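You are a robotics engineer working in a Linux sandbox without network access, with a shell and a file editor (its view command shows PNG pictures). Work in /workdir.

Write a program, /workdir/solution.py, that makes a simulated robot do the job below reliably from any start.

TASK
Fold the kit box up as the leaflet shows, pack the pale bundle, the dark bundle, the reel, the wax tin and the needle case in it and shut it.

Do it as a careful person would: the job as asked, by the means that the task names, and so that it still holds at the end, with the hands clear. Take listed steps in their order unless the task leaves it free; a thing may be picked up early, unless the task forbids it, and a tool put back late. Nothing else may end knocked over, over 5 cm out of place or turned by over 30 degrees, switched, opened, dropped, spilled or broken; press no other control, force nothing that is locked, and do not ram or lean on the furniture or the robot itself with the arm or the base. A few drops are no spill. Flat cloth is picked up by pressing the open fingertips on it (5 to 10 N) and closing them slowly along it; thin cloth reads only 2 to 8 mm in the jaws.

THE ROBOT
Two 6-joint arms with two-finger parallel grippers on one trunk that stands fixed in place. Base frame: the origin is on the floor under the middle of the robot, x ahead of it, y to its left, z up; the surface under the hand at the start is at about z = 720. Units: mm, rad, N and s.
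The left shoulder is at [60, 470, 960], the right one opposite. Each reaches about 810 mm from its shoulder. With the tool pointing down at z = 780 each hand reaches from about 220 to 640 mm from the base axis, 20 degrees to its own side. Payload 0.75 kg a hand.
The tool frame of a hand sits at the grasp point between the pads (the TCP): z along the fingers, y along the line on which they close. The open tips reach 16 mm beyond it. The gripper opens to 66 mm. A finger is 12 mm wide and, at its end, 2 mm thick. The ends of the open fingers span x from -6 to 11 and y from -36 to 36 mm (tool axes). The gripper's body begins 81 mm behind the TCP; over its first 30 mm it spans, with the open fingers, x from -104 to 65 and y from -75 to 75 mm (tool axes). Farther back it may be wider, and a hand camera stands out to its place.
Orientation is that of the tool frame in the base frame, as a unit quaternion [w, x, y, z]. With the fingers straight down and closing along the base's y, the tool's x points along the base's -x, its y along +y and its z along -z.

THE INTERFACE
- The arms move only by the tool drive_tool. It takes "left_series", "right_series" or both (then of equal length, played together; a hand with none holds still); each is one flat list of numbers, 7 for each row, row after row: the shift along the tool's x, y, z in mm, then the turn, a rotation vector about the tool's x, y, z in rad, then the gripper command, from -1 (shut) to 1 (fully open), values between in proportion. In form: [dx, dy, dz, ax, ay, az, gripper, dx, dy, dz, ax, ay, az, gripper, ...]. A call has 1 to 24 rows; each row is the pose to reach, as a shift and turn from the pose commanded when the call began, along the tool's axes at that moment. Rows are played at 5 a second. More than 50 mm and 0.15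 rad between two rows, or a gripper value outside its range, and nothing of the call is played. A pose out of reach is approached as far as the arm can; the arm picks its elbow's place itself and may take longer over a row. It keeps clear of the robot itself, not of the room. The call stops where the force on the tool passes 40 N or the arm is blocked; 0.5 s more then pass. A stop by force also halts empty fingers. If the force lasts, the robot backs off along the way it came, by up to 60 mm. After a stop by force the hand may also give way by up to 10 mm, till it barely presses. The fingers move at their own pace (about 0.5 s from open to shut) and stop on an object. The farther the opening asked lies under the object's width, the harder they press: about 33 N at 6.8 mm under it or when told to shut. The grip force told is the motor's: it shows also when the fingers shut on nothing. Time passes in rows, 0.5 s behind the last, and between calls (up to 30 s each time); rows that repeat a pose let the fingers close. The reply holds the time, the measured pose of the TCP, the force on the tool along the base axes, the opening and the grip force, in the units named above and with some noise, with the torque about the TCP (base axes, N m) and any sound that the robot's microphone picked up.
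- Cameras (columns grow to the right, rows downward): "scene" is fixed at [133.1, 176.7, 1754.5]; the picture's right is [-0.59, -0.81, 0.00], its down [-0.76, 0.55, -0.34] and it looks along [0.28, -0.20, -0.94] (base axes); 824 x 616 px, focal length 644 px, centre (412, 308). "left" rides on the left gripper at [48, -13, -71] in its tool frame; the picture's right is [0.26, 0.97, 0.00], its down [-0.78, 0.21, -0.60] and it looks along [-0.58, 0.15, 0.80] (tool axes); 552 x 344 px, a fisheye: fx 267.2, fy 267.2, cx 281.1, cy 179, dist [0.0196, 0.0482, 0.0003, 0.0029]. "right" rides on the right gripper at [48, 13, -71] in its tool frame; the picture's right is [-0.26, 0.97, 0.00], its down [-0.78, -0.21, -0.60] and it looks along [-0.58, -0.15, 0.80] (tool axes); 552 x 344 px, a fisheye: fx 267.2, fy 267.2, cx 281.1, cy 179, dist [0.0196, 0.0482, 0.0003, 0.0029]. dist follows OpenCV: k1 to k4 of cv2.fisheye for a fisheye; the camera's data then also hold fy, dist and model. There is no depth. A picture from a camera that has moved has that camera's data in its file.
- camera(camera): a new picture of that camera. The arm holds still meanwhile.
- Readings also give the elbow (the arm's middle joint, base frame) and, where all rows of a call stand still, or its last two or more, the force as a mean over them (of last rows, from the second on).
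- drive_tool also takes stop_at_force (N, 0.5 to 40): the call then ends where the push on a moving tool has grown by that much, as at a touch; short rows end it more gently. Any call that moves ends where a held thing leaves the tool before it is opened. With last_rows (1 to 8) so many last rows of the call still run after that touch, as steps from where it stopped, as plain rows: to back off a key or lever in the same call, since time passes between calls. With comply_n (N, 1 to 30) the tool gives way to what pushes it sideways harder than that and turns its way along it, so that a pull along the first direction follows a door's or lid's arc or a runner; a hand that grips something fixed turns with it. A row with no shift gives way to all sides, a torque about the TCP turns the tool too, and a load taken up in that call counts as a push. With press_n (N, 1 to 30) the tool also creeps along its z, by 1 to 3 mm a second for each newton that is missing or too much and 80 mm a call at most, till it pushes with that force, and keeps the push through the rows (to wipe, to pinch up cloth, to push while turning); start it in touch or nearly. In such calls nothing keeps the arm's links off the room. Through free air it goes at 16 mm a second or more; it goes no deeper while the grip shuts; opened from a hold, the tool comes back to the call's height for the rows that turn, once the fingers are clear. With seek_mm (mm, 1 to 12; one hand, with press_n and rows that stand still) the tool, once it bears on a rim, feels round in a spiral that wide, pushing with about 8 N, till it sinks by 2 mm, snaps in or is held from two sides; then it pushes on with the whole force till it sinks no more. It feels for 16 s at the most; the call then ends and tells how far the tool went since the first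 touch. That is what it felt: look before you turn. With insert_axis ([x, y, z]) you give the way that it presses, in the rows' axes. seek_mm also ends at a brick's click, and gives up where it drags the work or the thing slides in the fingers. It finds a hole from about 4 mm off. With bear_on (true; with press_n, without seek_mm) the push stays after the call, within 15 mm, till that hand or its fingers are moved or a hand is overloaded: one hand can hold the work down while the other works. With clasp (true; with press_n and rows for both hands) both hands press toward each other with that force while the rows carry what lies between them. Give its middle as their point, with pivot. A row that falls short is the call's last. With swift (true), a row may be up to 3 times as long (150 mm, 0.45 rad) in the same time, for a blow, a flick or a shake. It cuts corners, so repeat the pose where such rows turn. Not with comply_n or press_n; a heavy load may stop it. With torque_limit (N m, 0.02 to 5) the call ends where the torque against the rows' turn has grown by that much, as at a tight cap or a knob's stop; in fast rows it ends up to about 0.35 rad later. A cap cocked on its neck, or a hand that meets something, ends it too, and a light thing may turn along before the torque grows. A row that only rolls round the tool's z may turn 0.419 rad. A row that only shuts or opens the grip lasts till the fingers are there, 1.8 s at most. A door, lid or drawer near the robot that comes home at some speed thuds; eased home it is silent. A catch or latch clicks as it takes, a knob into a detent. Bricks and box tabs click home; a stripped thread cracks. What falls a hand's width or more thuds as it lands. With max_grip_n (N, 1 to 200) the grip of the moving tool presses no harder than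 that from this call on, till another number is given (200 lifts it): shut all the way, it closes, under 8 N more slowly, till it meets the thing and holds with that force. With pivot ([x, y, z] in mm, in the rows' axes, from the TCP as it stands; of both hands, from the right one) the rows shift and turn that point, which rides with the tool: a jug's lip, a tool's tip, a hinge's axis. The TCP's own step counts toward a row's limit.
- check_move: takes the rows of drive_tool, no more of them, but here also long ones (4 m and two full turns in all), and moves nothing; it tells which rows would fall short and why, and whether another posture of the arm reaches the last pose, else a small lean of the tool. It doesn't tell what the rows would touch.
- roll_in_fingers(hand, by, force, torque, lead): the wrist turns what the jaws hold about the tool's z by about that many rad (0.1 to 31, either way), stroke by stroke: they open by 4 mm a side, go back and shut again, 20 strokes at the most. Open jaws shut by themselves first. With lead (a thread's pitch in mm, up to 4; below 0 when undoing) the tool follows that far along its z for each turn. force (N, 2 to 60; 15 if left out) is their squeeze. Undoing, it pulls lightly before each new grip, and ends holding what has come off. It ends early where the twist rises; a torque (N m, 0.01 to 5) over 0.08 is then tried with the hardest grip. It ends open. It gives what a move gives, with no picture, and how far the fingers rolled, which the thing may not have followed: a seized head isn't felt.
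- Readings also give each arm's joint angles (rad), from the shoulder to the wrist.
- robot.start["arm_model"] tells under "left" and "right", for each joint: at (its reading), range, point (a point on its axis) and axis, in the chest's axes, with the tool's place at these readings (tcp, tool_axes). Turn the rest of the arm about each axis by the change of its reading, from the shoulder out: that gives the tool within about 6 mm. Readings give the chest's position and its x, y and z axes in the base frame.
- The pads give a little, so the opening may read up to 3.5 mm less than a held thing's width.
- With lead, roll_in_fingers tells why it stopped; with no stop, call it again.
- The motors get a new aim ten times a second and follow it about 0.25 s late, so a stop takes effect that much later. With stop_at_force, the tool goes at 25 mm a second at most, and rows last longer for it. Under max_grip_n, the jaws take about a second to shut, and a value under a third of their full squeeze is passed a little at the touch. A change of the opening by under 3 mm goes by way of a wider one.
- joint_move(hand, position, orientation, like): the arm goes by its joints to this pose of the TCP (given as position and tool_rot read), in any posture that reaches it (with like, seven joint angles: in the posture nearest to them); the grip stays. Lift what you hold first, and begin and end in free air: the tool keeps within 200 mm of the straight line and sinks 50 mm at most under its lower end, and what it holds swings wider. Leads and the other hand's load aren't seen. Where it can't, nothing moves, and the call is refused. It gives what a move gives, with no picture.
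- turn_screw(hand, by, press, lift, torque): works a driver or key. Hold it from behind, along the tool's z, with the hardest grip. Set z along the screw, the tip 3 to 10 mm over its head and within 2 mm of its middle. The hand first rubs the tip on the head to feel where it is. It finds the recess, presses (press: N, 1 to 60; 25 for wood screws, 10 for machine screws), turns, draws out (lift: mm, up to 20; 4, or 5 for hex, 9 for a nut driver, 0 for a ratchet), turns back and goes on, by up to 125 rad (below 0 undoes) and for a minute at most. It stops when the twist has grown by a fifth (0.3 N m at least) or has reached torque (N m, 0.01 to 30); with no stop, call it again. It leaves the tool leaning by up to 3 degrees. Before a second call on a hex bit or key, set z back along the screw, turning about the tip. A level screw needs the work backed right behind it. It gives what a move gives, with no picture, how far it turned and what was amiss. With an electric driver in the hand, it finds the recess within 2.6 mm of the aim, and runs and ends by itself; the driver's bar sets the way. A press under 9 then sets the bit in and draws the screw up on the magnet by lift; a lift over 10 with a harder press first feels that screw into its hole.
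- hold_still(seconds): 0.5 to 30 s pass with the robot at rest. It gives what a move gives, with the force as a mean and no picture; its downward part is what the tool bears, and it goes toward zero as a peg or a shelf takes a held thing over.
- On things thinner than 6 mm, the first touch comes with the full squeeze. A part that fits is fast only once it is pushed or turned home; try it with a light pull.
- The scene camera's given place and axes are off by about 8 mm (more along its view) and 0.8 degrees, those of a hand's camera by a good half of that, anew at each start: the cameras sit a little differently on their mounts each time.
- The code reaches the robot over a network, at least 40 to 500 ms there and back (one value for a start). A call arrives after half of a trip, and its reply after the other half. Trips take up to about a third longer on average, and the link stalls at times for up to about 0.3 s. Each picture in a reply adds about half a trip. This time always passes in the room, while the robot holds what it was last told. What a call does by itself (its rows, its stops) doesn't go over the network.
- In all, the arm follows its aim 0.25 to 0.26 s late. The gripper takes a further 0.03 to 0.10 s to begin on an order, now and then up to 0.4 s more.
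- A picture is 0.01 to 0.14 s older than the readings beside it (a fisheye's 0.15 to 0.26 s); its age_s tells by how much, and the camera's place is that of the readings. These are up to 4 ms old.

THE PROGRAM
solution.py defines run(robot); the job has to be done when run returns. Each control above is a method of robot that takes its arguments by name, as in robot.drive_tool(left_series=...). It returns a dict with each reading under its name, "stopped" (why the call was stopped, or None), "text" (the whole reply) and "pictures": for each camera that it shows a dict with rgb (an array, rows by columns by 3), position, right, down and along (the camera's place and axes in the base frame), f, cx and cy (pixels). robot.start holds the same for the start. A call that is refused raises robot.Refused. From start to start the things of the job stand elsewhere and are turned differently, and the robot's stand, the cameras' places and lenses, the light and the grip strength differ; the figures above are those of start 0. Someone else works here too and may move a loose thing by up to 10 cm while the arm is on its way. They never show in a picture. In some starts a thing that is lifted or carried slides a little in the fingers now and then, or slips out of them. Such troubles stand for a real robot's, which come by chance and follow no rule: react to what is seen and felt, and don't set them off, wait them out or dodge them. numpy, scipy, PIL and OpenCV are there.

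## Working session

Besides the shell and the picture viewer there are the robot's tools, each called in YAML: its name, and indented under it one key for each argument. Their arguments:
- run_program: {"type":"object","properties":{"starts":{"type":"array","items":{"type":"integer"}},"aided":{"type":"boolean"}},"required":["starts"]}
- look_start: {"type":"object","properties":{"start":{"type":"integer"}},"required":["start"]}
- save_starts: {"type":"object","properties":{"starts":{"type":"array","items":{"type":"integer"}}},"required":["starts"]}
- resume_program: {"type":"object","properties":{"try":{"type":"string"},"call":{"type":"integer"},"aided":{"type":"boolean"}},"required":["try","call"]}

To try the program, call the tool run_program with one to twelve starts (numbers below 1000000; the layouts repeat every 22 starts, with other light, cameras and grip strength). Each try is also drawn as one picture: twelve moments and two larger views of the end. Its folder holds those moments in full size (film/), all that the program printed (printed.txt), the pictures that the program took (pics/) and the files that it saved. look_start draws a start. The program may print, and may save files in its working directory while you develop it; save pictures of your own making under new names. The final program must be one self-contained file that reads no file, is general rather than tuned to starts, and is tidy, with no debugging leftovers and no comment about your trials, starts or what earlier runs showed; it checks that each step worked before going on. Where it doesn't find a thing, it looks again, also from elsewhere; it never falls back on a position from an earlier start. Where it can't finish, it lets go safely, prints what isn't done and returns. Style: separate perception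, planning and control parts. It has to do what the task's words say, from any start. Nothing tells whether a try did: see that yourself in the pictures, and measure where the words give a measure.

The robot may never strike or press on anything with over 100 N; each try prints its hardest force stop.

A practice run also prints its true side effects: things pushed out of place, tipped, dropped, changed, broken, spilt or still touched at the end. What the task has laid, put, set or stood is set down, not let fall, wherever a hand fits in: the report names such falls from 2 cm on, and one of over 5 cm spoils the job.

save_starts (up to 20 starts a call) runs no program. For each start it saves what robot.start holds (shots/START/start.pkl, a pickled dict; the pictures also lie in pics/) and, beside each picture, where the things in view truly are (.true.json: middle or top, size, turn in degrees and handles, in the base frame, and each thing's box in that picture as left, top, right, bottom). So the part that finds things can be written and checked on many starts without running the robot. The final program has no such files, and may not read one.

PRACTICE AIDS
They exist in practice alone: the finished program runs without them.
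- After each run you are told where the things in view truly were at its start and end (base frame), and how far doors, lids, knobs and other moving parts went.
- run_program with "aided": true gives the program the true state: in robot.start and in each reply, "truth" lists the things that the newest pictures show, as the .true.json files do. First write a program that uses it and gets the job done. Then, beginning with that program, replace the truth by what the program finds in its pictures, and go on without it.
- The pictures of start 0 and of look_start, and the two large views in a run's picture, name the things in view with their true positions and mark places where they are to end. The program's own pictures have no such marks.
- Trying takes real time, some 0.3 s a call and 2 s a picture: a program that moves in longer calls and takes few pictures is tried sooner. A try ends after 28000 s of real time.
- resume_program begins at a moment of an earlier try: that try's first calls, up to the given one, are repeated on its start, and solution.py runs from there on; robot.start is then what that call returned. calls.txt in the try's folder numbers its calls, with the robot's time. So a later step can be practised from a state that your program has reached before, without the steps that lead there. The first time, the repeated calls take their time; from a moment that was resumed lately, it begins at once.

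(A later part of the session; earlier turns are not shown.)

```bash
cd /workdir; wc -l src/*.py dev/*.py | tail -50; cat mk.sh; cat src/10_geometry.py src/20_card.py src/25_things.py
```

```text
    68 src/45_find.py
   122 src/47_folds.py
   143 src/60_plan.py
   250 src/65_strokes.py
   135 src/67_carry.py
   221 src/70_control.py
   107 src/75_eyes.py
   294 src/80_fold.py
    69 src/85_pack.py
   113 src/90_job.py
    15 dev/cal1.py
    25 dev/cal2.py
    10 dev/cal3.py
    31 dev/cal4.py
    40 dev/cal5.py
    18 dev/cal6.py
    18 dev/cal7.py
    15 dev/chroma.py
    55 dev/dry.py
     3 dev/e20.py
    35 dev/e21.py
    62 dev/e22.py
    31 dev/ecard.py
     5 dev/ed.py
    23 dev/eout.py
    20 dev/fing.py
    37 dev/fing2.py
    14 dev/geo.py
    13 dev/items0.py
    14 dev/kin0.py
     7 dev/lay.py
    11 dev/leaf.py
    81 dev/lib0.py
     4 dev/load.py
    50 dev/off.py
    19 dev/ortho.py
     7 dev/p1.py
    17 dev/p2.py
    22 dev/srv.py
    22 dev/srv2.py
    14 dev/srv3.py
    20 dev/stiff.py
    13 dev/t1.py
    19 dev/t2.py
    16 dev/t_find.py
    22 dev/tcal.py
    29 dev/tile.py
    65 dev/v0.py
   154 dev/x.py
  3402 total
#!/bin/bash
# mk.sh experiment [state.pkl]
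cd /workdir
{ for f in src/*.py; do cat $f; echo; echo; done; cat dev/x.py
if [ -n "$2" ]; then python3 -c "
import sys,base64,zlib
print('import base64,zlib;STATE=pickle.loads(zlib.decompress(base64.b64decode(%r)))'%base64.b64encode(zlib.compress(open(sys.argv[1],'rb').read())))" $2; fi
for e in ${1//,/ }; do cat dev/$e.py; done; } > solution.py
python3 -m py_compile solution.py
"""Fold the kit box as its leaflet shows, pack the five things and shut it.

Units are mm, N and degrees unless a name says otherwise; joint angles are in rad.
Poses are 4 x 4 matrices.
"""
import contextlib
import copy
import functools
import itertools
from collections import Counter, namedtuple

import cv2
import numpy as np
from scipy.spatial.transform import Rotation


# ======================================================================================
# Geometry
# ======================================================================================

TABLE = 720.0
HANDS = ("left", "right")
EX, EY, EZ = np.eye(3)


class Setback(Exception):
    """A step went otherwise than planned; it may be tried again."""


class Trouble(Exception):
    """A step did not work and cannot be put right."""


def other(hand):
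    return HANDS[hand == "left"]


def vec(*values):
    return np.array(values, float)


def unit(v):
    v = np.asarray(v, float)
    return v / (np.linalg.norm(v, axis=-1, keepdims=True) + 1e-12)


def sind(degrees):
    return np.sin(np.radians(degrees))


def cosd(degrees):
    return np.cos(np.radians(degrees))


def wrap(degrees, period=360.0):
    return (degrees + period / 2) % period - period / 2


def spin(rotation_vector):
    return cv2.Rodrigues(np.asarray(rotation_vector, float))[0]


def turn(axis, degrees):
    return spin(unit(axis) * np.radians(degrees))


def rotation_vector(rotation):
    return Rotation.from_matrix(rotation).as_rotvec()


def pose(rotation=np.eye(3), position=(0, 0, 0)):
    result = np.eye(4)
    result[:3, :3], result[:3, 3] = rotation, position
    return result


def turn_about(point, axis, degrees):
    rotation = turn(axis, degrees)
    return pose(rotation, point - rotation @ point)


def shifted(transform, shift):
    return pose(position=shift) @ transform


def raised(transform, height):
    return shifted(transform, height * EZ)


def backed(tool, distance):
    return shifted(tool, -distance * tool[:3, 2])


def part_of(step, share):
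    return pose(spin(rotation_vector(step[:3, :3]) * share), step[:3, 3] * share)


def nudge(six):
    """Pose of a shift (first three numbers) and a turn in degrees (last three)."""
    return pose(spin(np.radians(six[3:])), six[:3])


def carry(transform, points):
    return np.asarray(points, float) @ transform[:3, :3].T + transform[:3, 3]


def inverse(transform):
    return np.linalg.inv(transform)


def twists(transform):
    """Motions (columns: speed at the origin, turn) of a frame per mm along and per degree about its axes."""
    axes, origin = transform[:3, :3], transform[:3, 3]
    turns = np.radians(axes)
    return np.block([[axes, np.cross(origin, turns.T).T], [np.zeros((3, 3)), turns]])


def on_table(place):
    """Pose of something that lies on the table at (x, y, yaw)."""
    return pose(turn(EZ, place[2]), (place[0], place[1], TABLE))


def place_change(start, end):
    return np.r_[end[:2] - start[:2], wrap(end[2] - start[2])]
# ======================================================================================
# The card: its panels as they lie flat (x across, y toward the lid, origin under the floor's middle)
# ======================================================================================

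THICK = 2.5
SIDE_X, SIDE_END, WALL_Y, WALL = 81.5, 83.2, 86.6, 51.2
RIDGE, INNER = 6.9, 49.0
LID_X, LID, WING, FLAP = 77.0, 162.8, 42.7, 42.5
LID_Y = WALL_Y + WALL
SIGNS = (-1, 1)

Panel = namedtuple("Panel", "parent hinge outward outline")


def _panels():
    def whole(half):
        return half + [(-x, y) for x, y in reversed(half)]

    top, inner, tip = -LID_Y, -LID_Y - RIDGE, LID_Y + LID
    panels = {
        "floor": (None, (0, 0), (0, 1), whole([(SIDE_X, -WALL_Y), (SIDE_X, WALL_Y)])),
        "front": ("floor", (0, -WALL_Y), (0, -1), whole([(83.5, top), (83.5, -WALL_Y)])),
        "ridge": ("front", (0, top), (0, -1), whole([(79.3, inner), (79.3, top)])),
        "inner": ("ridge", (0, inner), (0, -1), whole([(76, inner - INNER), (79.3, inner)])),
        "back": ("floor", (0, WALL_Y), (0, 1), whole([(SIDE_X, WALL_Y), (SIDE_X, LID_Y)])),
        "lid": ("back", (0, LID_Y), (0, 1), whole([(LID_X, LID_Y), (LID_X, tip)])),
        "flap": ("lid", (0, tip), (0, 1), whole([(72.5, tip), (60.2, tip + FLAP)])),
    }
    for s in SIGNS:
        pairs = {
            "side": ("floor", (SIDE_X, 0), (1, 0),
                     [(SIDE_X, -SIDE_END), (132.5, -SIDE_END), (132.5, SIDE_END), (SIDE_X, SIDE_END)]),
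            "front ear": (("side", s), (108, -SIDE_END), (0, -1),
                          [(85, -143.1), (120.5, -143.1), (130.7, -123), (130.7, -SIDE_END), (85, -SIDE_END)]),
            "back ear": (("side", s), (108, SIDE_END), (0, 1),
                         [(85, SIDE_END), (130.7, SIDE_END), (130.7, 121), (120.5, 141), (85, 141)]),
            "wing": ("lid", (LID_X, 220), (1, 0),
                     [(LID_X, 142.8), (91.2, 148.5), (104.3, 162.7), (LID_X + WING, 189), (LID_X + WING, 276.9), (LID_X, 294.1)]),
            "tab": ("inner", (45, inner - INNER), (0, -1),
                    [(30, -196.4), (59, -196.4), (61, inner - INNER), (28, inner - INNER)]),
        }
        for name, (parent, hinge, outward, outline) in pairs.items():
            panels[name, s] = (parent, (s * hinge[0], hinge[1]), (s * outward[0], outward[1]),
                               [(s * x, y) for x, y in outline[::s]])
    return {name: Panel(parent, vec(*hinge, THICK / 2), vec(*outward, 0), np.array(outline, float))
            for name, (parent, hinge, outward, outline) in panels.items()}


PANELS = _panels()
SIDES, WINGS = ([(name, s) for s in SIGNS] for name in ("side", "wing"))
EARS = list(itertools.product(("front ear", "back ear"), SIGNS))
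FRONT, BACK = ["front", "ridge", "inner"], ["back", "lid"]


def ears_of(name):
    return [ear for ear in EARS if PANELS[ear].parent == name]


def _rim(name, step=5.0):
    """Points along a panel's outline, with the outward direction at each and whether the card is cut there."""
    outline, rows = PANELS[name].outline, []
    creases = [panel for other_name, panel in PANELS.items() if panel.parent and name in (other_name, panel.parent)]
    for a, b in zip(outline, np.roll(outline, -1, axis=0)):
        length = np.linalg.norm(b - a)
        if length > 12:
            along = (b - a) / length
            cut = all(abs((np.array([a, b]) - panel.hinge[:2]) @ panel.outward[:2]).max() > 0.1 for panel in creases)
            rows += [((*(a + along * distance), THICK / 2), (along[1], -along[0], 0), cut)
                     for distance in np.linspace(3, length - 3, int(length / step))]
    return tuple(np.array(column) for column in zip(*rows))


def _hinge_twist(panel):
    """The 4 x 4 rate of a panel's pose as it folds, per rad."""
    twist, axis = np.zeros((4, 4)), np.cross(panel.outward, EZ)
    twist[:3] = np.cross(axis, [EX, EY, EZ, -panel.hinge]).T
    return twist


RIMS = {name: _rim(name) for name in PANELS}
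HINGES = {name: _hinge_twist(panel) for name, panel in PANELS.items()}
CORNERS = np.array([[(*corner, THICK / 2, 1) for corner in np.pad(panel.outline, ((0, 6 - len(panel.outline)), (0, 0)), "edge")]
                    for panel in PANELS.values()])


class Box:
    """Where the card lies (x, y, yaw) and how far each panel is folded."""

    def __init__(self, place, folds=()):
        self.place = np.array(place, float)
        self.folds = dict.fromkeys(PANELS, 0.0)
        self.folds.update(folds)

    def folded(self, folds):
        return Box(self.place, {**self.folds, **folds})

    def frames(self):
        """Each panel's transform from flat card coordinates to the room."""
        frames = {None: on_table(self.place)}
        for name, panel in PANELS.items():
            hinge, fold = HINGES[name], self.folds[name]
            frames[name] = frames[panel.parent] @ (np.eye(4) + sind(fold) * hinge + (1 - cosd(fold)) * hinge @ hinge)
        del frames[None]
        return frames

    def first_hit(self, eye, points, frames=None):
        """Distance from the eye to the card along the ray through each point; inf where it misses."""
        frames, rays = np.array(list((frames or self.frames()).values()))[:, :3], unit(points - eye).T
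        corners = CORNERS @ frames.transpose(0, 2, 1) - eye
        depths = (corners[:, 0] * frames[..., 2]).sum(1)[:, None]
        bounds = np.cross(corners, np.roll(corners, -1, axis=1)) * np.sign(depths)[..., None]
        return np.where((bounds @ rays > -1e-6).all(1), abs(depths) / (abs(frames[..., 2] @ rays) + 1e-9), np.inf).min(0)

    def distance(self, points, names=PANELS):
        """Distance of each point from these panels."""
        nearest, frames = np.full(len(points), np.inf), self.frames()
        for name in names:
            local, outline = carry(inverse(frames[name]), points), PANELS[name].outline
            edges, offsets = np.roll(outline, -1, axis=0) - outline, local[:, None, :2] - outline
            inside = (edges[:, 0] * offsets[..., 1] >= edges[:, 1] * offsets[..., 0]).all(1)
            shares = np.clip((offsets * edges).sum(2) / (edges * edges).sum(1), 0, 1)
            beside = np.where(inside, 0, np.linalg.norm(offsets - shares[..., None] * edges, axis=2).min(1))
            nearest = np.minimum(nearest, np.hypot(beside, local[:, 2] - THICK / 2) - THICK / 2)
        return nearest

    def standing(self, least=20.0):
        return [name for name, frame in self.frames().items() if frame[2, 2] < cosd(least)]

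    def latched(self):
        return self.folds["front"] > 78 and sum(self.folds[name] for name in FRONT) > 245

    def shut(self):
        return self.folds["back"] > 80 and self.folds["back"] + self.folds["lid"] > 175 and self.folds["flap"] > 75

    def faces_robot(self, sign):
        """Whether this side of the card is the one nearer the robot."""
        return self.way(sign, 0)[0] < 0

    def edge(self, chain, folds=(), back=0.0):
        """A point `back` mm from the middle of the free edge of a chain of panels, if they had these folds."""
        y = back - LID_Y - RIDGE - INNER if chain == FRONT else LID_Y + LID + THICK / 2 - back
        return carry(self.folded(dict(zip(chain, folds))).frames()[chain[-1]], vec(0, y, 0))

    def local(self, points):
        return carry(inverse(on_table(self.place)), points)

    def point(self, x, y, z=0.0):
        return carry(on_table(self.place), vec(x, y, z))

    def way(self, x, y, z=0.0):
        return turn(EZ, self.place[2]) @ vec(x, y, z)


class Crease:
    """A panel's hinge. Angles count from `out`, where the panel points when flat, toward `up`."""

    YIELD, KEPT, STRENGTH = 11.0, 0.6, 0.7

    def __init__(self, box, name, offset=0.0):
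        panel = PANELS[name]
        frame = box.frames()[panel.parent]
        self.origin, self.out, self.up = carry(frame, panel.hinge + offset * EY), frame[:3, :3] @ panel.outward, frame[:3, 2]
        self.name, self.along, self.rest = name, np.cross(self.out, self.up), box.folds[name]
        self.length = np.ptp(panel.outline @ np.cross(panel.outward, EZ)[:2])
        self.reach = ((panel.outline - panel.hinge[:2]) @ panel.outward[:2]).max()

    def ray(self, angle):
        return cosd(angle) * self.out + sind(angle) * self.up

    def at(self, angle, radius):
        return self.origin + radius * self.ray(angle)

    def edge(self):
        return self.at(self.rest, self.reach)

    def moment(self, angle):
        """N mm that it takes to hold the panel at this angle."""
        farthest = max(angle, self.overfold_for(max(self.rest, 0)))
        share = (angle - self.rest_after(farthest)) / (farthest - self.rest_after(farthest))
        return self.STRENGTH * self.length * (1 + 0.004 * farthest) * max(0.0, share)

    @classmethod
    def rest_after(cls, angle):
        """Where a panel springs back to from this angle."""
        return cls.KEPT * max(0.0, angle - cls.YIELD)

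    @classmethod
    def overfold_for(cls, rest):
        return rest / cls.KEPT + cls.YIELD
# ======================================================================================
# The things to pack, and the leaflet
# ======================================================================================

Kind = namedtuple("Kind", "length width height slot")
KINDS = {
    "pale bundle": Kind(51, 25, 25, (42, 42)),
    "dark bundle": Kind(51, 25, 25, (-42, 42)),
    "reel": Kind(48, 48, 24, (33, -25)),
    "wax tin": Kind(46, 46, 21, (-33, -25)),
    "needle case": Kind(75, 22, 18, (0, 31)),
}


class Thing:
    """A thing that lies at (x, y, yaw), `base` over the table; its length runs along its own x."""

    def __init__(self, name, place, base=0.0):
        self.name, self.kind, self.place, self.base = name, KINDS[name], np.array(place, float), base
        self.round = self.kind.length == self.kind.width

    def frame(self):
        return raised(on_table(self.place), self.base)

    def rim(self, step=6.0):
        """Points round its foot, in its own frame, with the outward direction at each."""
        length, width = self.kind.length / 2, self.kind.width / 2
        if self.round:
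            angles = np.linspace(0, 360, int(2 * np.pi * width / step), endpoint=False)
            normals = np.c_[cosd(angles), sind(angles), 0 * angles]
            return width * normals, normals
        rows = [(normal * depth + np.cross(EZ, normal) * along, normal)
                for normal, depth, half in ((EX, length, width), (-EX, length, width), (EY, width, length), (-EY, width, length))
                for along in np.linspace(2 - half, half - 2, 1 + int(2 * half / step))]
        return tuple(np.array(column) for column in zip(*rows))

    def footprint(self):
        return carry(self.frame(), self.rim()[0])

    def beside(self, points):
        """How far each point lies outside the thing, seen from above; negative inside."""
        local = abs(carry(inverse(self.frame()), points)[..., :2])
        if self.round:
            return np.linalg.norm(local, axis=-1) - self.kind.width / 2
        over = local - (self.kind.length / 2, self.kind.width / 2)
        return np.linalg.norm(np.maximum(over, 0), axis=-1) + np.minimum(over.max(-1), 0)

    def distance(self, points):
        above = np.maximum(points[:, 2] - TABLE - self.base - self.kind.height, 0)
        return np.hypot(np.maximum(self.beside(points), 0), above)


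class Leaflet:
    """A board that leans back from a line on the table."""

    LEAN, HEIGHT = 18.0, 300.0

    def __init__(self, right, left):
        along = unit(vec(*(left - right), 0))
        self.width = np.linalg.norm(left - right)
        self.frame = pose(np.c_[np.cross(along, EZ), along, EZ] @ turn(EY, self.LEAN), (*right, TABLE))

    def distance(self, points):
        x, y, z = carry(inverse(self.frame), points).T
        return np.linalg.norm(np.maximum([-x, abs(y - self.width / 2) - self.width / 2, z - self.HEIGHT], 0), axis=0)
```

```bash
cd /workdir; cat src/40_vision.py src/47_folds.py
```

```text
# ======================================================================================
# Perception: pictures and edges
# ======================================================================================

CARD_TINT, DARK = 0.12, 150.0
Edges = namedtuple("Edges", "points seen normals owners")


class View:
    """A picture, its lens and the planes in which edges are sought."""

    def __init__(self, camera, picture):
        self.camera, self.lens, self.reported = camera, picture, camera_pose(picture)
        self.rgb = picture["rgb"].astype(np.float32)
        red, green, blue = cv2.split(cv2.GaussianBlur(self.rgb, (0, 0), 0.8))
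        self.light, self.warmth = red + green + blue, red - blue
        self.tint = self.warmth / (self.light + 30)
        self.clear = np.ones_like(self.light)

    def cardness(self):
        """From 1 on the card to -1 off it; 0 where the robot may be in the way."""
        cardness = np.clip((self.tint - CARD_TINT) / 0.04, -1, 1)
        return np.where(cardness > 0, cardness, cardness * np.clip((self.light - 90) / 60, 0, 1)) * self.clear

    def roughness(self):
        """How steeply the light changes from pixel to pixel, as a share of itself."""
        light = np.log(cv2.GaussianBlur(self.rgb.sum(2), (0, 0), 0.5) + 30)
        return cv2.GaussianBlur(np.hypot(cv2.Sobel(light, -1, 1, 0), cv2.Sobel(light, -1, 0, 1)) / 8, (0, 0), 1.0)

    def hide(self, eye, balls):
        """Mark the part of the picture that these balls (x, y, z, radius), wrapped up together, may block."""
        ring = np.array([(cosd(angle), sind(angle), 0) for angle in range(0, 360, 45)]) @ eye[:3, :3].T
        pixels = self.project(eye, balls[:, None, :3] + (1.3 * balls[:, None, 3:] + 1.2) * ring)
        cv2.fillConvexPoly(self.clear, cv2.convexHull(np.int32(pixels.reshape(-1, 2))), 0)

    def project(self, eye, points):
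        """Pixels of points in the room, seen from the camera pose `eye`."""
        lens, local = self.lens, (points - eye[:3, 3]) @ eye[:3, :3]
        if lens.get("model") == "fisheye":
            radius = np.hypot(local[..., 0], local[..., 1]) + 1e-9
            angle = np.minimum(np.arctan2(radius, local[..., 2]), 1.5)
            scale = self._fisheye(angle) / radius
        else:
            scale = 1 / np.maximum(local[..., 2], 1)
        return local[..., :2] * scale[..., None] * (lens["f"], lens.get("fy", lens["f"])) + (lens["cx"], lens["cy"])

    def _fisheye(self, angle):
        return angle * np.polyval([*self.lens["dist"][::-1], 1], angle ** 2)

    def shows(self, pixels, border=4):
        size = np.array(self.light.shape[::-1])
        return ((pixels >= border) & (pixels < size - border)).all(-1)

    @staticmethod
    def sample(plane, pixels):
        if not pixels.size:
            return np.zeros(pixels.shape[:-1] + plane.shape[2:])
        grid = pixels.astype(np.float32).reshape(len(pixels), -1, 2)
        values = cv2.remap(plane, grid, None, cv2.INTER_LINEAR, borderMode=cv2.BORDER_REPLICATE)
        return values.reshape(pixels.shape[:-1] + plane.shape[2:])

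    def across(self, eye, points, tangents, outward):
        """Pixels of edge points and the unit directions, in the picture, that lead outward across the edges."""
        pixels = self.project(eye, points)
        along = unit(self.project(eye, points + tangents) - pixels)
        normals = along[:, ::-1] * (1, -1)
        return pixels, normals * np.sign(((self.project(eye, points + outward) - pixels) * normals).sum(1))[:, None]

    def misfit(self, eye, edges, points=None):
        """Pixel misfit of matched edges, and its change per unit twist of the points."""
        points = edges.points if points is None else points
        pixels = self.project(eye, points)
        slope = np.stack([((self.project(eye, points + step) - pixels) * edges.normals).sum(1) for step in np.eye(3)], 1)
        return ((edges.seen - pixels) * edges.normals).sum(1), np.c_[slope, np.cross(points, slope)]


def strongest_step(steps, allowed, offsets, least):
    """Offset of the strongest allowed step in each row (nearer ones are preferred), and whether there is one."""
    score = np.where(allowed, steps * (1 - 0.3 * (offsets / offsets[-1]) ** 2), 0)
    rows, best = np.arange(len(score)), np.clip(score.argmax(1), 1, len(offsets) - 2)
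    before, peak, after = (steps[rows, best + k] for k in (-1, 0, 1))
    shift = np.clip((before - after) / np.minimum(2 * (before - 2 * peak + after), -1e-3), -0.5, 0.5)
    return offsets[best] + shift * (offsets[1] - offsets[0]), score[rows, best] > least


RIM_POINTS, RIM_NORMALS, RIM_CUT = (np.concatenate(column) for column in zip(*RIMS.values()))
RIM_OWNERS = np.concatenate([[index] * len(rim[0]) for index, rim in enumerate(RIMS.values())])


def placed_rim(frames):
    """The points of all rims in the room, with their outward directions and their panels' upward ones."""
    frames = np.array(list(frames.values()))[RIM_OWNERS, :3]
    points, normals = (np.einsum("nij,nj->ni", frames[..., :3], column) for column in (RIM_POINTS, RIM_NORMALS))
    return points + frames[..., 3], normals, frames[..., 2]


def card_rim(view, eye, box, against_room):
    """The card's visible edges, either those against the room or its cut edges against itself.

    Gives points, tangents, outward directions and owning panels.
    """
    frames, origin = box.frames(), eye[:3, 3]
    points, normals, faces = placed_rim(frames)
    tangents = np.cross(faces, normals)
    outward = unit(np.cross(points - origin, tangents))
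    outward *= np.sign((outward * normals).sum(1))[:, None]
    distance = np.linalg.norm(points - origin, axis=1)
    seen = box.first_hit(origin, points - 0.5 * normals, frames) > distance - 4
    outmost = points + faces * np.sign((faces * outward).sum(1))[:, None] * THICK / 2
    free = np.isinf(box.first_hit(origin, outmost + outward * (distance * 4 / view.lens["f"])[:, None], frames))
    shows_cut = RIM_CUT & ((normals * (origin - points)).sum(1) > 0.1 * distance)
    pixels = view.project(eye, points := outmost if against_room else points)
    seen &= view.shows(pixels) & (view.sample(view.clear, pixels) > 0.5) & ((points - origin) @ eye[:3, 2] > 20)
    return tuple(column[seen & (free if against_room else shows_cut & ~free)] for column in (points, tangents, outward, RIM_OWNERS))


def match_outline(view, eye, box, window):
    """Match the card's outline against the room to steps from card colour to a cooler one."""
    points, tangents, outward, owners = card_rim(view, eye, box, True)
    pixels, normals = view.across(eye, points, tangents, outward)
    offsets = np.arange(-window - 4, window + 4.1, 0.5)
    line = pixels[:, None] + offsets[:, None] * normals[:, None]
    warmth, tint, light = (view.sample(plane, line) for plane in (view.warmth, view.tint, view.light))
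    inner, outer = np.s_[:, :-16], np.s_[:, 16:]
    allowed = ((tint[inner] > 0.11) & (tint[inner] - tint[outer] > 0.1) & (tint[outer] < 0.1)
               & (light[outer] > 0.33 * light[inner]) & view.shows(line[outer], 1) & view.shows(line[inner], 1))
    offset, found = strongest_step(warmth[:, 6:-10] - warmth[:, 10:-6], allowed, offsets[8:-8], 8)
    return Edges(*(column[found] for column in (points, pixels + normals * offset[:, None], normals, owners)))


def match_cuts(view, eye, box, window):
    """Match the cut edges that stand before the card itself to rough bands in the picture."""
    points, tangents, outward, owners = card_rim(view, eye, box, False)
    pixels, normals = view.across(eye, points, tangents, outward)
    offsets = np.arange(-window, window + 0.1, 0.5)
    rough = view.sample(view.roughness, pixels[:, None] + offsets[:, None] * normals[:, None])
    offset, found = strongest_step(rough, True, offsets, 0.05)
    return Edges(*(column[found] for column in (points, pixels + normals * offset[:, None], normals, owners)))


def robust_step(misfit, slopes, scale, offset, spread):
    """Least-squares step that discounts misfits beyond `scale` pixels; `offset` and `spread` give the prior."""
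    step, prior = np.zeros(len(spread)), np.diag(1 / np.asarray(spread, float) ** 2)
    for widen in (3, 2, 1.4, 1, 1):
        weights = 1 / (1 + ((misfit - slopes @ step) / (scale * widen)) ** 2) ** 2 / max(scale, 1) ** 2
        step = np.linalg.solve(slopes.T @ (slopes * weights[:, None]) + prior,
                               slopes.T @ (weights * misfit) - prior @ offset)
    return step


def align_view(view, eye, box, windows):
    """Move the camera pose `eye` till the card's outline fits the picture; gives the edges that fit."""
    moved = np.zeros(6)
    for window in windows:
        now = eye @ nudge(moved)
        edges = match_outline(view, now, box, window)
        misfit, slopes = view.misfit(now, edges)
        moved += robust_step(misfit, -slopes @ twists(now), window / 4, moved, vec(8, 8, 8, 2.5, 2.5, 2.5))
    good = abs(view.misfit(eye @ nudge(moved), edges)[0]) < 1.5
    return Edges(*(column[good] for column in edges))


def _finger_edges():
    """Points, tangents and outward directions of the open fingertips' outlines, in the tool frame."""
    rows = []
    for s in SIGNS:
        near, far = TIP + vec(4.75, s * OPEN / 2, 0), TIP + vec(-4.75, s * OPEN / 2, 0)
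        lines = ((far, EX, (1.5, 8), -s * EY),
                 (far + 0.15 * s * EY, vec(-0.363, 0.1 * s, -1), (2, 22), -EX),
                 (near + 3.97 * s * EY, vec(0.202, 0.442 * s, -1), (2, 14), EX))
        rows += [(start + along * t, unit(along), outward)
                 for start, along, span, outward in lines for t in np.linspace(*span, 8)]
    return tuple(np.array(column) for column in zip(*rows))


FINGER_EDGES = _finger_edges()


def match_fingers(views, mount):
    """Match the dark fingertips, which stand still in all of a hand's pictures, against what passes behind them."""
    view, (points, tangents, outward) = views[0], FINGER_EDGES
    plane = cv2.GaussianBlur(np.percentile([v.rgb[..., 0] for v in views], 70, axis=0).astype(np.float32), (0, 0), 0.7)
    shift = np.zeros(3)
    for window in (24, 16, 10, 6, 3, 3):
        eye = pose(position=shift) @ mount
        pixels, normals = view.across(eye, points, tangents, outward)
        offsets = np.arange(-window - 1, window + 1.1, 0.5)
        light = view.sample(plane, pixels[:, None] + offsets[:, None] * normals[:, None])
        offset, found = strongest_step(light[:, 4:] - light[:, :-4], True, offsets[2:-2], 12)
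        edges = Edges(points[found], (pixels + normals * offset[:, None])[found], normals[found], found[found])
        misfit, slopes = view.misfit(eye, edges)
        shift += robust_step(misfit, -slopes[:, :3], window / 4, shift, vec(5, 5, 5))
    return edges


# ======================================================================================
# Perception: calibration against the flat card
# ======================================================================================

class Calibration:
    """Finds the errors of both arms and of the scene camera from pictures of the flat card."""

    WIDE, NARROW = (30, 30, 20, 20, 12, 12, 8, 5, 3, 3), (8, 5, 3, 3)

    def __init__(self, cameras, box):
        self.cameras, self.box = cameras, box
        self.views, self.edges, self.fingers = [], [], {}
        sizes = np.cumsum([3] + [len(camera.errors) for camera in cameras.values()])
        self.columns = {name: slice(a, b) for name, a, b in zip(cameras, sizes, sizes[1:])}

    def add(self, view, seen_at=None):
        """Take in a picture; `seen_at` is where the card seems to lie in it, if that may be far off."""
        self.views.append(view)
        self.edges.append(self._match(view, self.WIDE, seen_at))
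        self._adjust()

    def finish(self):
        """Refine everything together; gives for each camera how many of its pictures fit well."""
        for hand in HANDS:
            views = [view for view in self.views if view.camera == hand]
            self.fingers[hand] = views[0], match_fingers(views, self.cameras[hand].true_mount())
        for _ in range(2):
            self._adjust()
            self.edges = [self._match(view, self.NARROW) for view in self.views]
        self._adjust()
        good = dict.fromkeys(self.cameras, 0)
        for view, edges in zip(self.views, self.edges):
            good[view.camera] += (abs(self._misfit(view, edges)[0]) < 1.2).sum() > max(30, 0.7 * len(edges.points))
        return good

    def _match(self, view, windows, seen_at=None):
        box = self.box if seen_at is None else Box(seen_at)
        edges = align_view(view, self.cameras[view.camera].true_camera(view.reported)[0], box, windows)
        return edges._replace(points=box.local(edges.points))

    def _misfit(self, view, edges):
        eye, motions = self.cameras[view.camera].true_camera(view.reported)
        card = on_table(self.box.place)
        misfit, slopes = view.misfit(eye, edges, carry(card, edges.points))
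        block = np.zeros((len(misfit), self.columns["scene"].stop))
        block[:, :3] = slopes @ twists(pose(position=card[:3, 3]))[:, [0, 1, 5]]
        block[:, self.columns[view.camera]] = -slopes @ motions
        return misfit, block

    def _finger_misfit(self, hand):
        (view, edges), mount = self.fingers[hand], self.cameras[hand].true_mount()
        misfit, slopes = view.misfit(mount, edges)
        block = np.zeros((len(misfit), self.columns["scene"].stop))
        block[:, self.columns[hand]][:, 12:] = -slopes @ np.c_[np.eye(6)[:, :3], twists(mount)[:, 3:]]
        return misfit, block

    def _adjust(self):
        spread = np.concatenate([(100, 100, 30)] + [3 * camera.SPREAD for camera in self.cameras.values()])
        for scale in (20, 6, 2, 1):
            rows = [self._misfit(view, edges) for view, edges in zip(self.views, self.edges)]
            rows += [self._finger_misfit(hand) for hand in self.fingers] * 3
            errors = np.concatenate([np.zeros(3)] + [camera.errors for camera in self.cameras.values()])
            step = robust_step(*(np.concatenate(column) for column in zip(*rows)), scale, errors, spread)
            self.box.place += step[:3]
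            for name, camera in self.cameras.items():
                camera.errors += step[self.columns[name]]


# ======================================================================================
# Perception: where the card lies and how far its panels are folded
# ======================================================================================

FOLD_RANGES = {"front": (0, 96), "inner": (0, 96), "back": (0, 93), "lid": (-21, 99), "flap": (0, 96),
               **dict.fromkeys(SIDES + WINGS, (0, 114)), **dict.fromkeys(EARS, (-36, 120))}
FOLD_AXES = {name: 3 + index for index, name in enumerate(PANELS)}


def hangs_on(name, ancestor):
    return name == ancestor or (name is not None and hangs_on(PANELS[name].parent, ancestor))


class CardFit:
    """Fits the card to pictures.

    A state holds the place of a pivot near the worked panels, the yaw, then the folds of all panels.
    The ridge is too narrow to be seen well: it is taken to be folded as far as the inner wall.
    """

    CARRIED = np.array([[hangs_on(name, ancestor) for ancestor in PANELS] for name in PANELS])
    STARTS = np.flatnonzero(np.diff(RIM_OWNERS)) + 1
    AXES = np.eye(3 + len(PANELS))
    SLIDES = [AXES[0], AXES[1], AXES[2] / 3]

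    def __init__(self, shots, expected, worked):
        """`worked` names the panels whose folds may be far from those of the `expected` box."""
        locked = SIDES + FRONT + EARS[:2] if expected.latched() else EARS[:2] if expected.folds["front"] > 30 else []
        self.shots, self.pivot = shots, PANELS[worked[0]].hinge * EY
        self.worked = [name for name in worked if name in FOLD_RANGES]
        self.loose = [name for name in FOLD_RANGES if name in worked or (name in expected.standing(8) and name not in locked)]
        self.expected = np.r_[expected.point(*self.pivot)[:2], expected.place[2], list(expected.folds.values())]
        self.doubt = np.r_[0.3, 0.3, 1, [1 if name in worked else 4 for name in PANELS]]
        self.cuts = [(np.clip(view.roughness / 0.05, 0, 2) - 1) * np.clip(5 * cv2.GaussianBlur(view.cardness, (0, 0), 2) - 3.5, 0, 1)
                     for view, _ in shots]

    def box(self, state):
        middle = state[:2] - (turn(EZ, state[2]) @ self.pivot)[:2]
        return Box((*middle, state[2]), {**dict(zip(PANELS, state[3:])), "ridge": state[FOLD_AXES["inner"]]})

    def search(self):
        """The box that fits best, however far from the expected one."""
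        folds = [self.AXES[FOLD_AXES[name]] for name in self.worked]
        moves = self.SLIDES + folds + [parent - child for parent, child in zip(folds, folds[1:])]
        places = [self.expected, self.climb(self.expected, self.SLIDES, (12, 3))]
        starts = [self.climb(start, moves, (8, 4)) for state in places for start in self.variants(state, self.worked, 20)[:len(folds) or 1]]
        state = self.climb(self.scan(max(starts, key=self.score), self.worked), moves, (3, 1))
        loose = [] if self.box(state).shut() else self.loose
        self.coarse = state = self.scan(state, loose)
        spread = np.r_[4, 4, 2, [1e-3 if name not in loose else 4 if name in self.worked else 1 for name in PANELS]]
        return self.box(self.refine(state, (6, 4, 3, 3), spread, state))

    def track(self):
        """The box that fits best, if it was held down and the worked panels have moved but little."""
        spread = np.r_[2, 2, 1.5, [10 if name in self.worked else 1e-3 for name in PANELS]]
        self.coarse = state = self.climb(self.expected, self.SLIDES, (3, 1))
        return self.box(self.refine(state, (14, 10, 6, 4, 3), spread, self.expected))

    def score(self, state):
        """About how many pixels bear a state out: card colour within its outline, rough bands on its cut edges."""
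        box = self.box(state)
        points, normals, faces = placed_rim(frames := box.frames())
        total = -abs(state - self.expected) @ self.doubt
        for (view, eye), cuts in zip(self.shots, self.cuts):
            rays = points - eye[:3, 3]
            facing, distance = -(normals * rays).sum(1), np.linalg.norm(rays, axis=1)
            pixels = view.project(eye, points + faces * (np.sign(facing * (faces * rays).sum(1)) * THICK / 2)[:, None])
            chosen = np.flatnonzero(RIM_CUT & (facing > 0.1 * distance) & (points[:, 2] > TABLE + 8) & view.shows(pixels))
            chosen = chosen[box.first_hit(eye[:3, 3], (points - 0.5 * normals)[chosen], frames) > distance[chosen] - 4]
            strokes = view.project(eye, points[chosen, None] + np.cross(faces, normals)[chosen, None] * [[-2.5], [2.5]])
            covered, banded = np.zeros((2, *view.light.shape), np.uint8)
            for outline in np.split(np.int32(8 * pixels), self.STARTS):
                cv2.fillPoly(covered, [outline], 1, shift=3)
            cv2.polylines(banded, list(np.int32(8 * strokes)), False, 1, 2, shift=3)
            total += sum(cv2.mean(plane, mask)[0] * cv2.countNonZero(mask) for plane, mask in ((view.cardness, covered), (cuts, banded)))
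        return total

    def climb(self, state, moves, sizes):
        """Make these moves, in ever smaller steps, for as long as the score grows."""
        best = self.score(state)
        for size in sizes:
            for _ in range(6):
                before = best
                for move, sign in itertools.product(moves, SIGNS):
                    while (score := self.score(trial := self.within_ranges(state + sign * size * move))) > best:
                        state, best = trial, score
                if best < before + 30:
                    break
        return state

    def variants(self, state, names, step):
        """The state with these panels at all combinations of folds, the best first."""
        trials, axes = [state], [FOLD_AXES[name] for name in names]
        for folds in itertools.product(*(np.linspace(*FOLD_RANGES[name], 1 + np.ptp(FOLD_RANGES[name]) // step) for name in names)):
            trials.append(state.copy())
            trials[-1][axes] = folds
        return sorted(trials, key=self.score, reverse=True)

    def scan(self, state, names):
        for name in names:
            state = self.variants(state, [name], 3)[0]
        return state

    def refine(self, state, windows, spread, start):
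        """Match edges, and move the card and its panels by least squares; they keep within about `spread` of `start`."""
        for window in windows:
            box, rows = self.box(state), []
            frames, slides = box.frames(), twists(pose(position=box.point(*self.pivot)))[:, [0, 1, 5]]
            turns = np.array([twists(frames[name] @ pose(position=panel.hinge))[:, 3:] @ np.cross(panel.outward, EZ)
                              for name, panel in PANELS.items()]).T
            for (view, eye), match in itertools.product(self.shots, (match_outline, match_cuts)):
                misfit, slopes = view.misfit(eye, edges := match(view, eye, box, window))
                rows.append((misfit, np.c_[slopes @ slides, slopes @ turns * self.CARRIED[edges.owners]]))
            misfit, slopes = (np.concatenate(column) for column in zip(*rows))
            slopes[:, FOLD_AXES["inner"]] += slopes[:, FOLD_AXES["ridge"]]
            state = state + robust_step(misfit, slopes, window / 3, state - start, spread)
        return self.within_ranges(state)

    def within_ranges(self, state):
        for name in self.loose:
            state[FOLD_AXES[name]] = np.clip(state[FOLD_AXES[name]], *FOLD_RANGES[name])
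        return state
```

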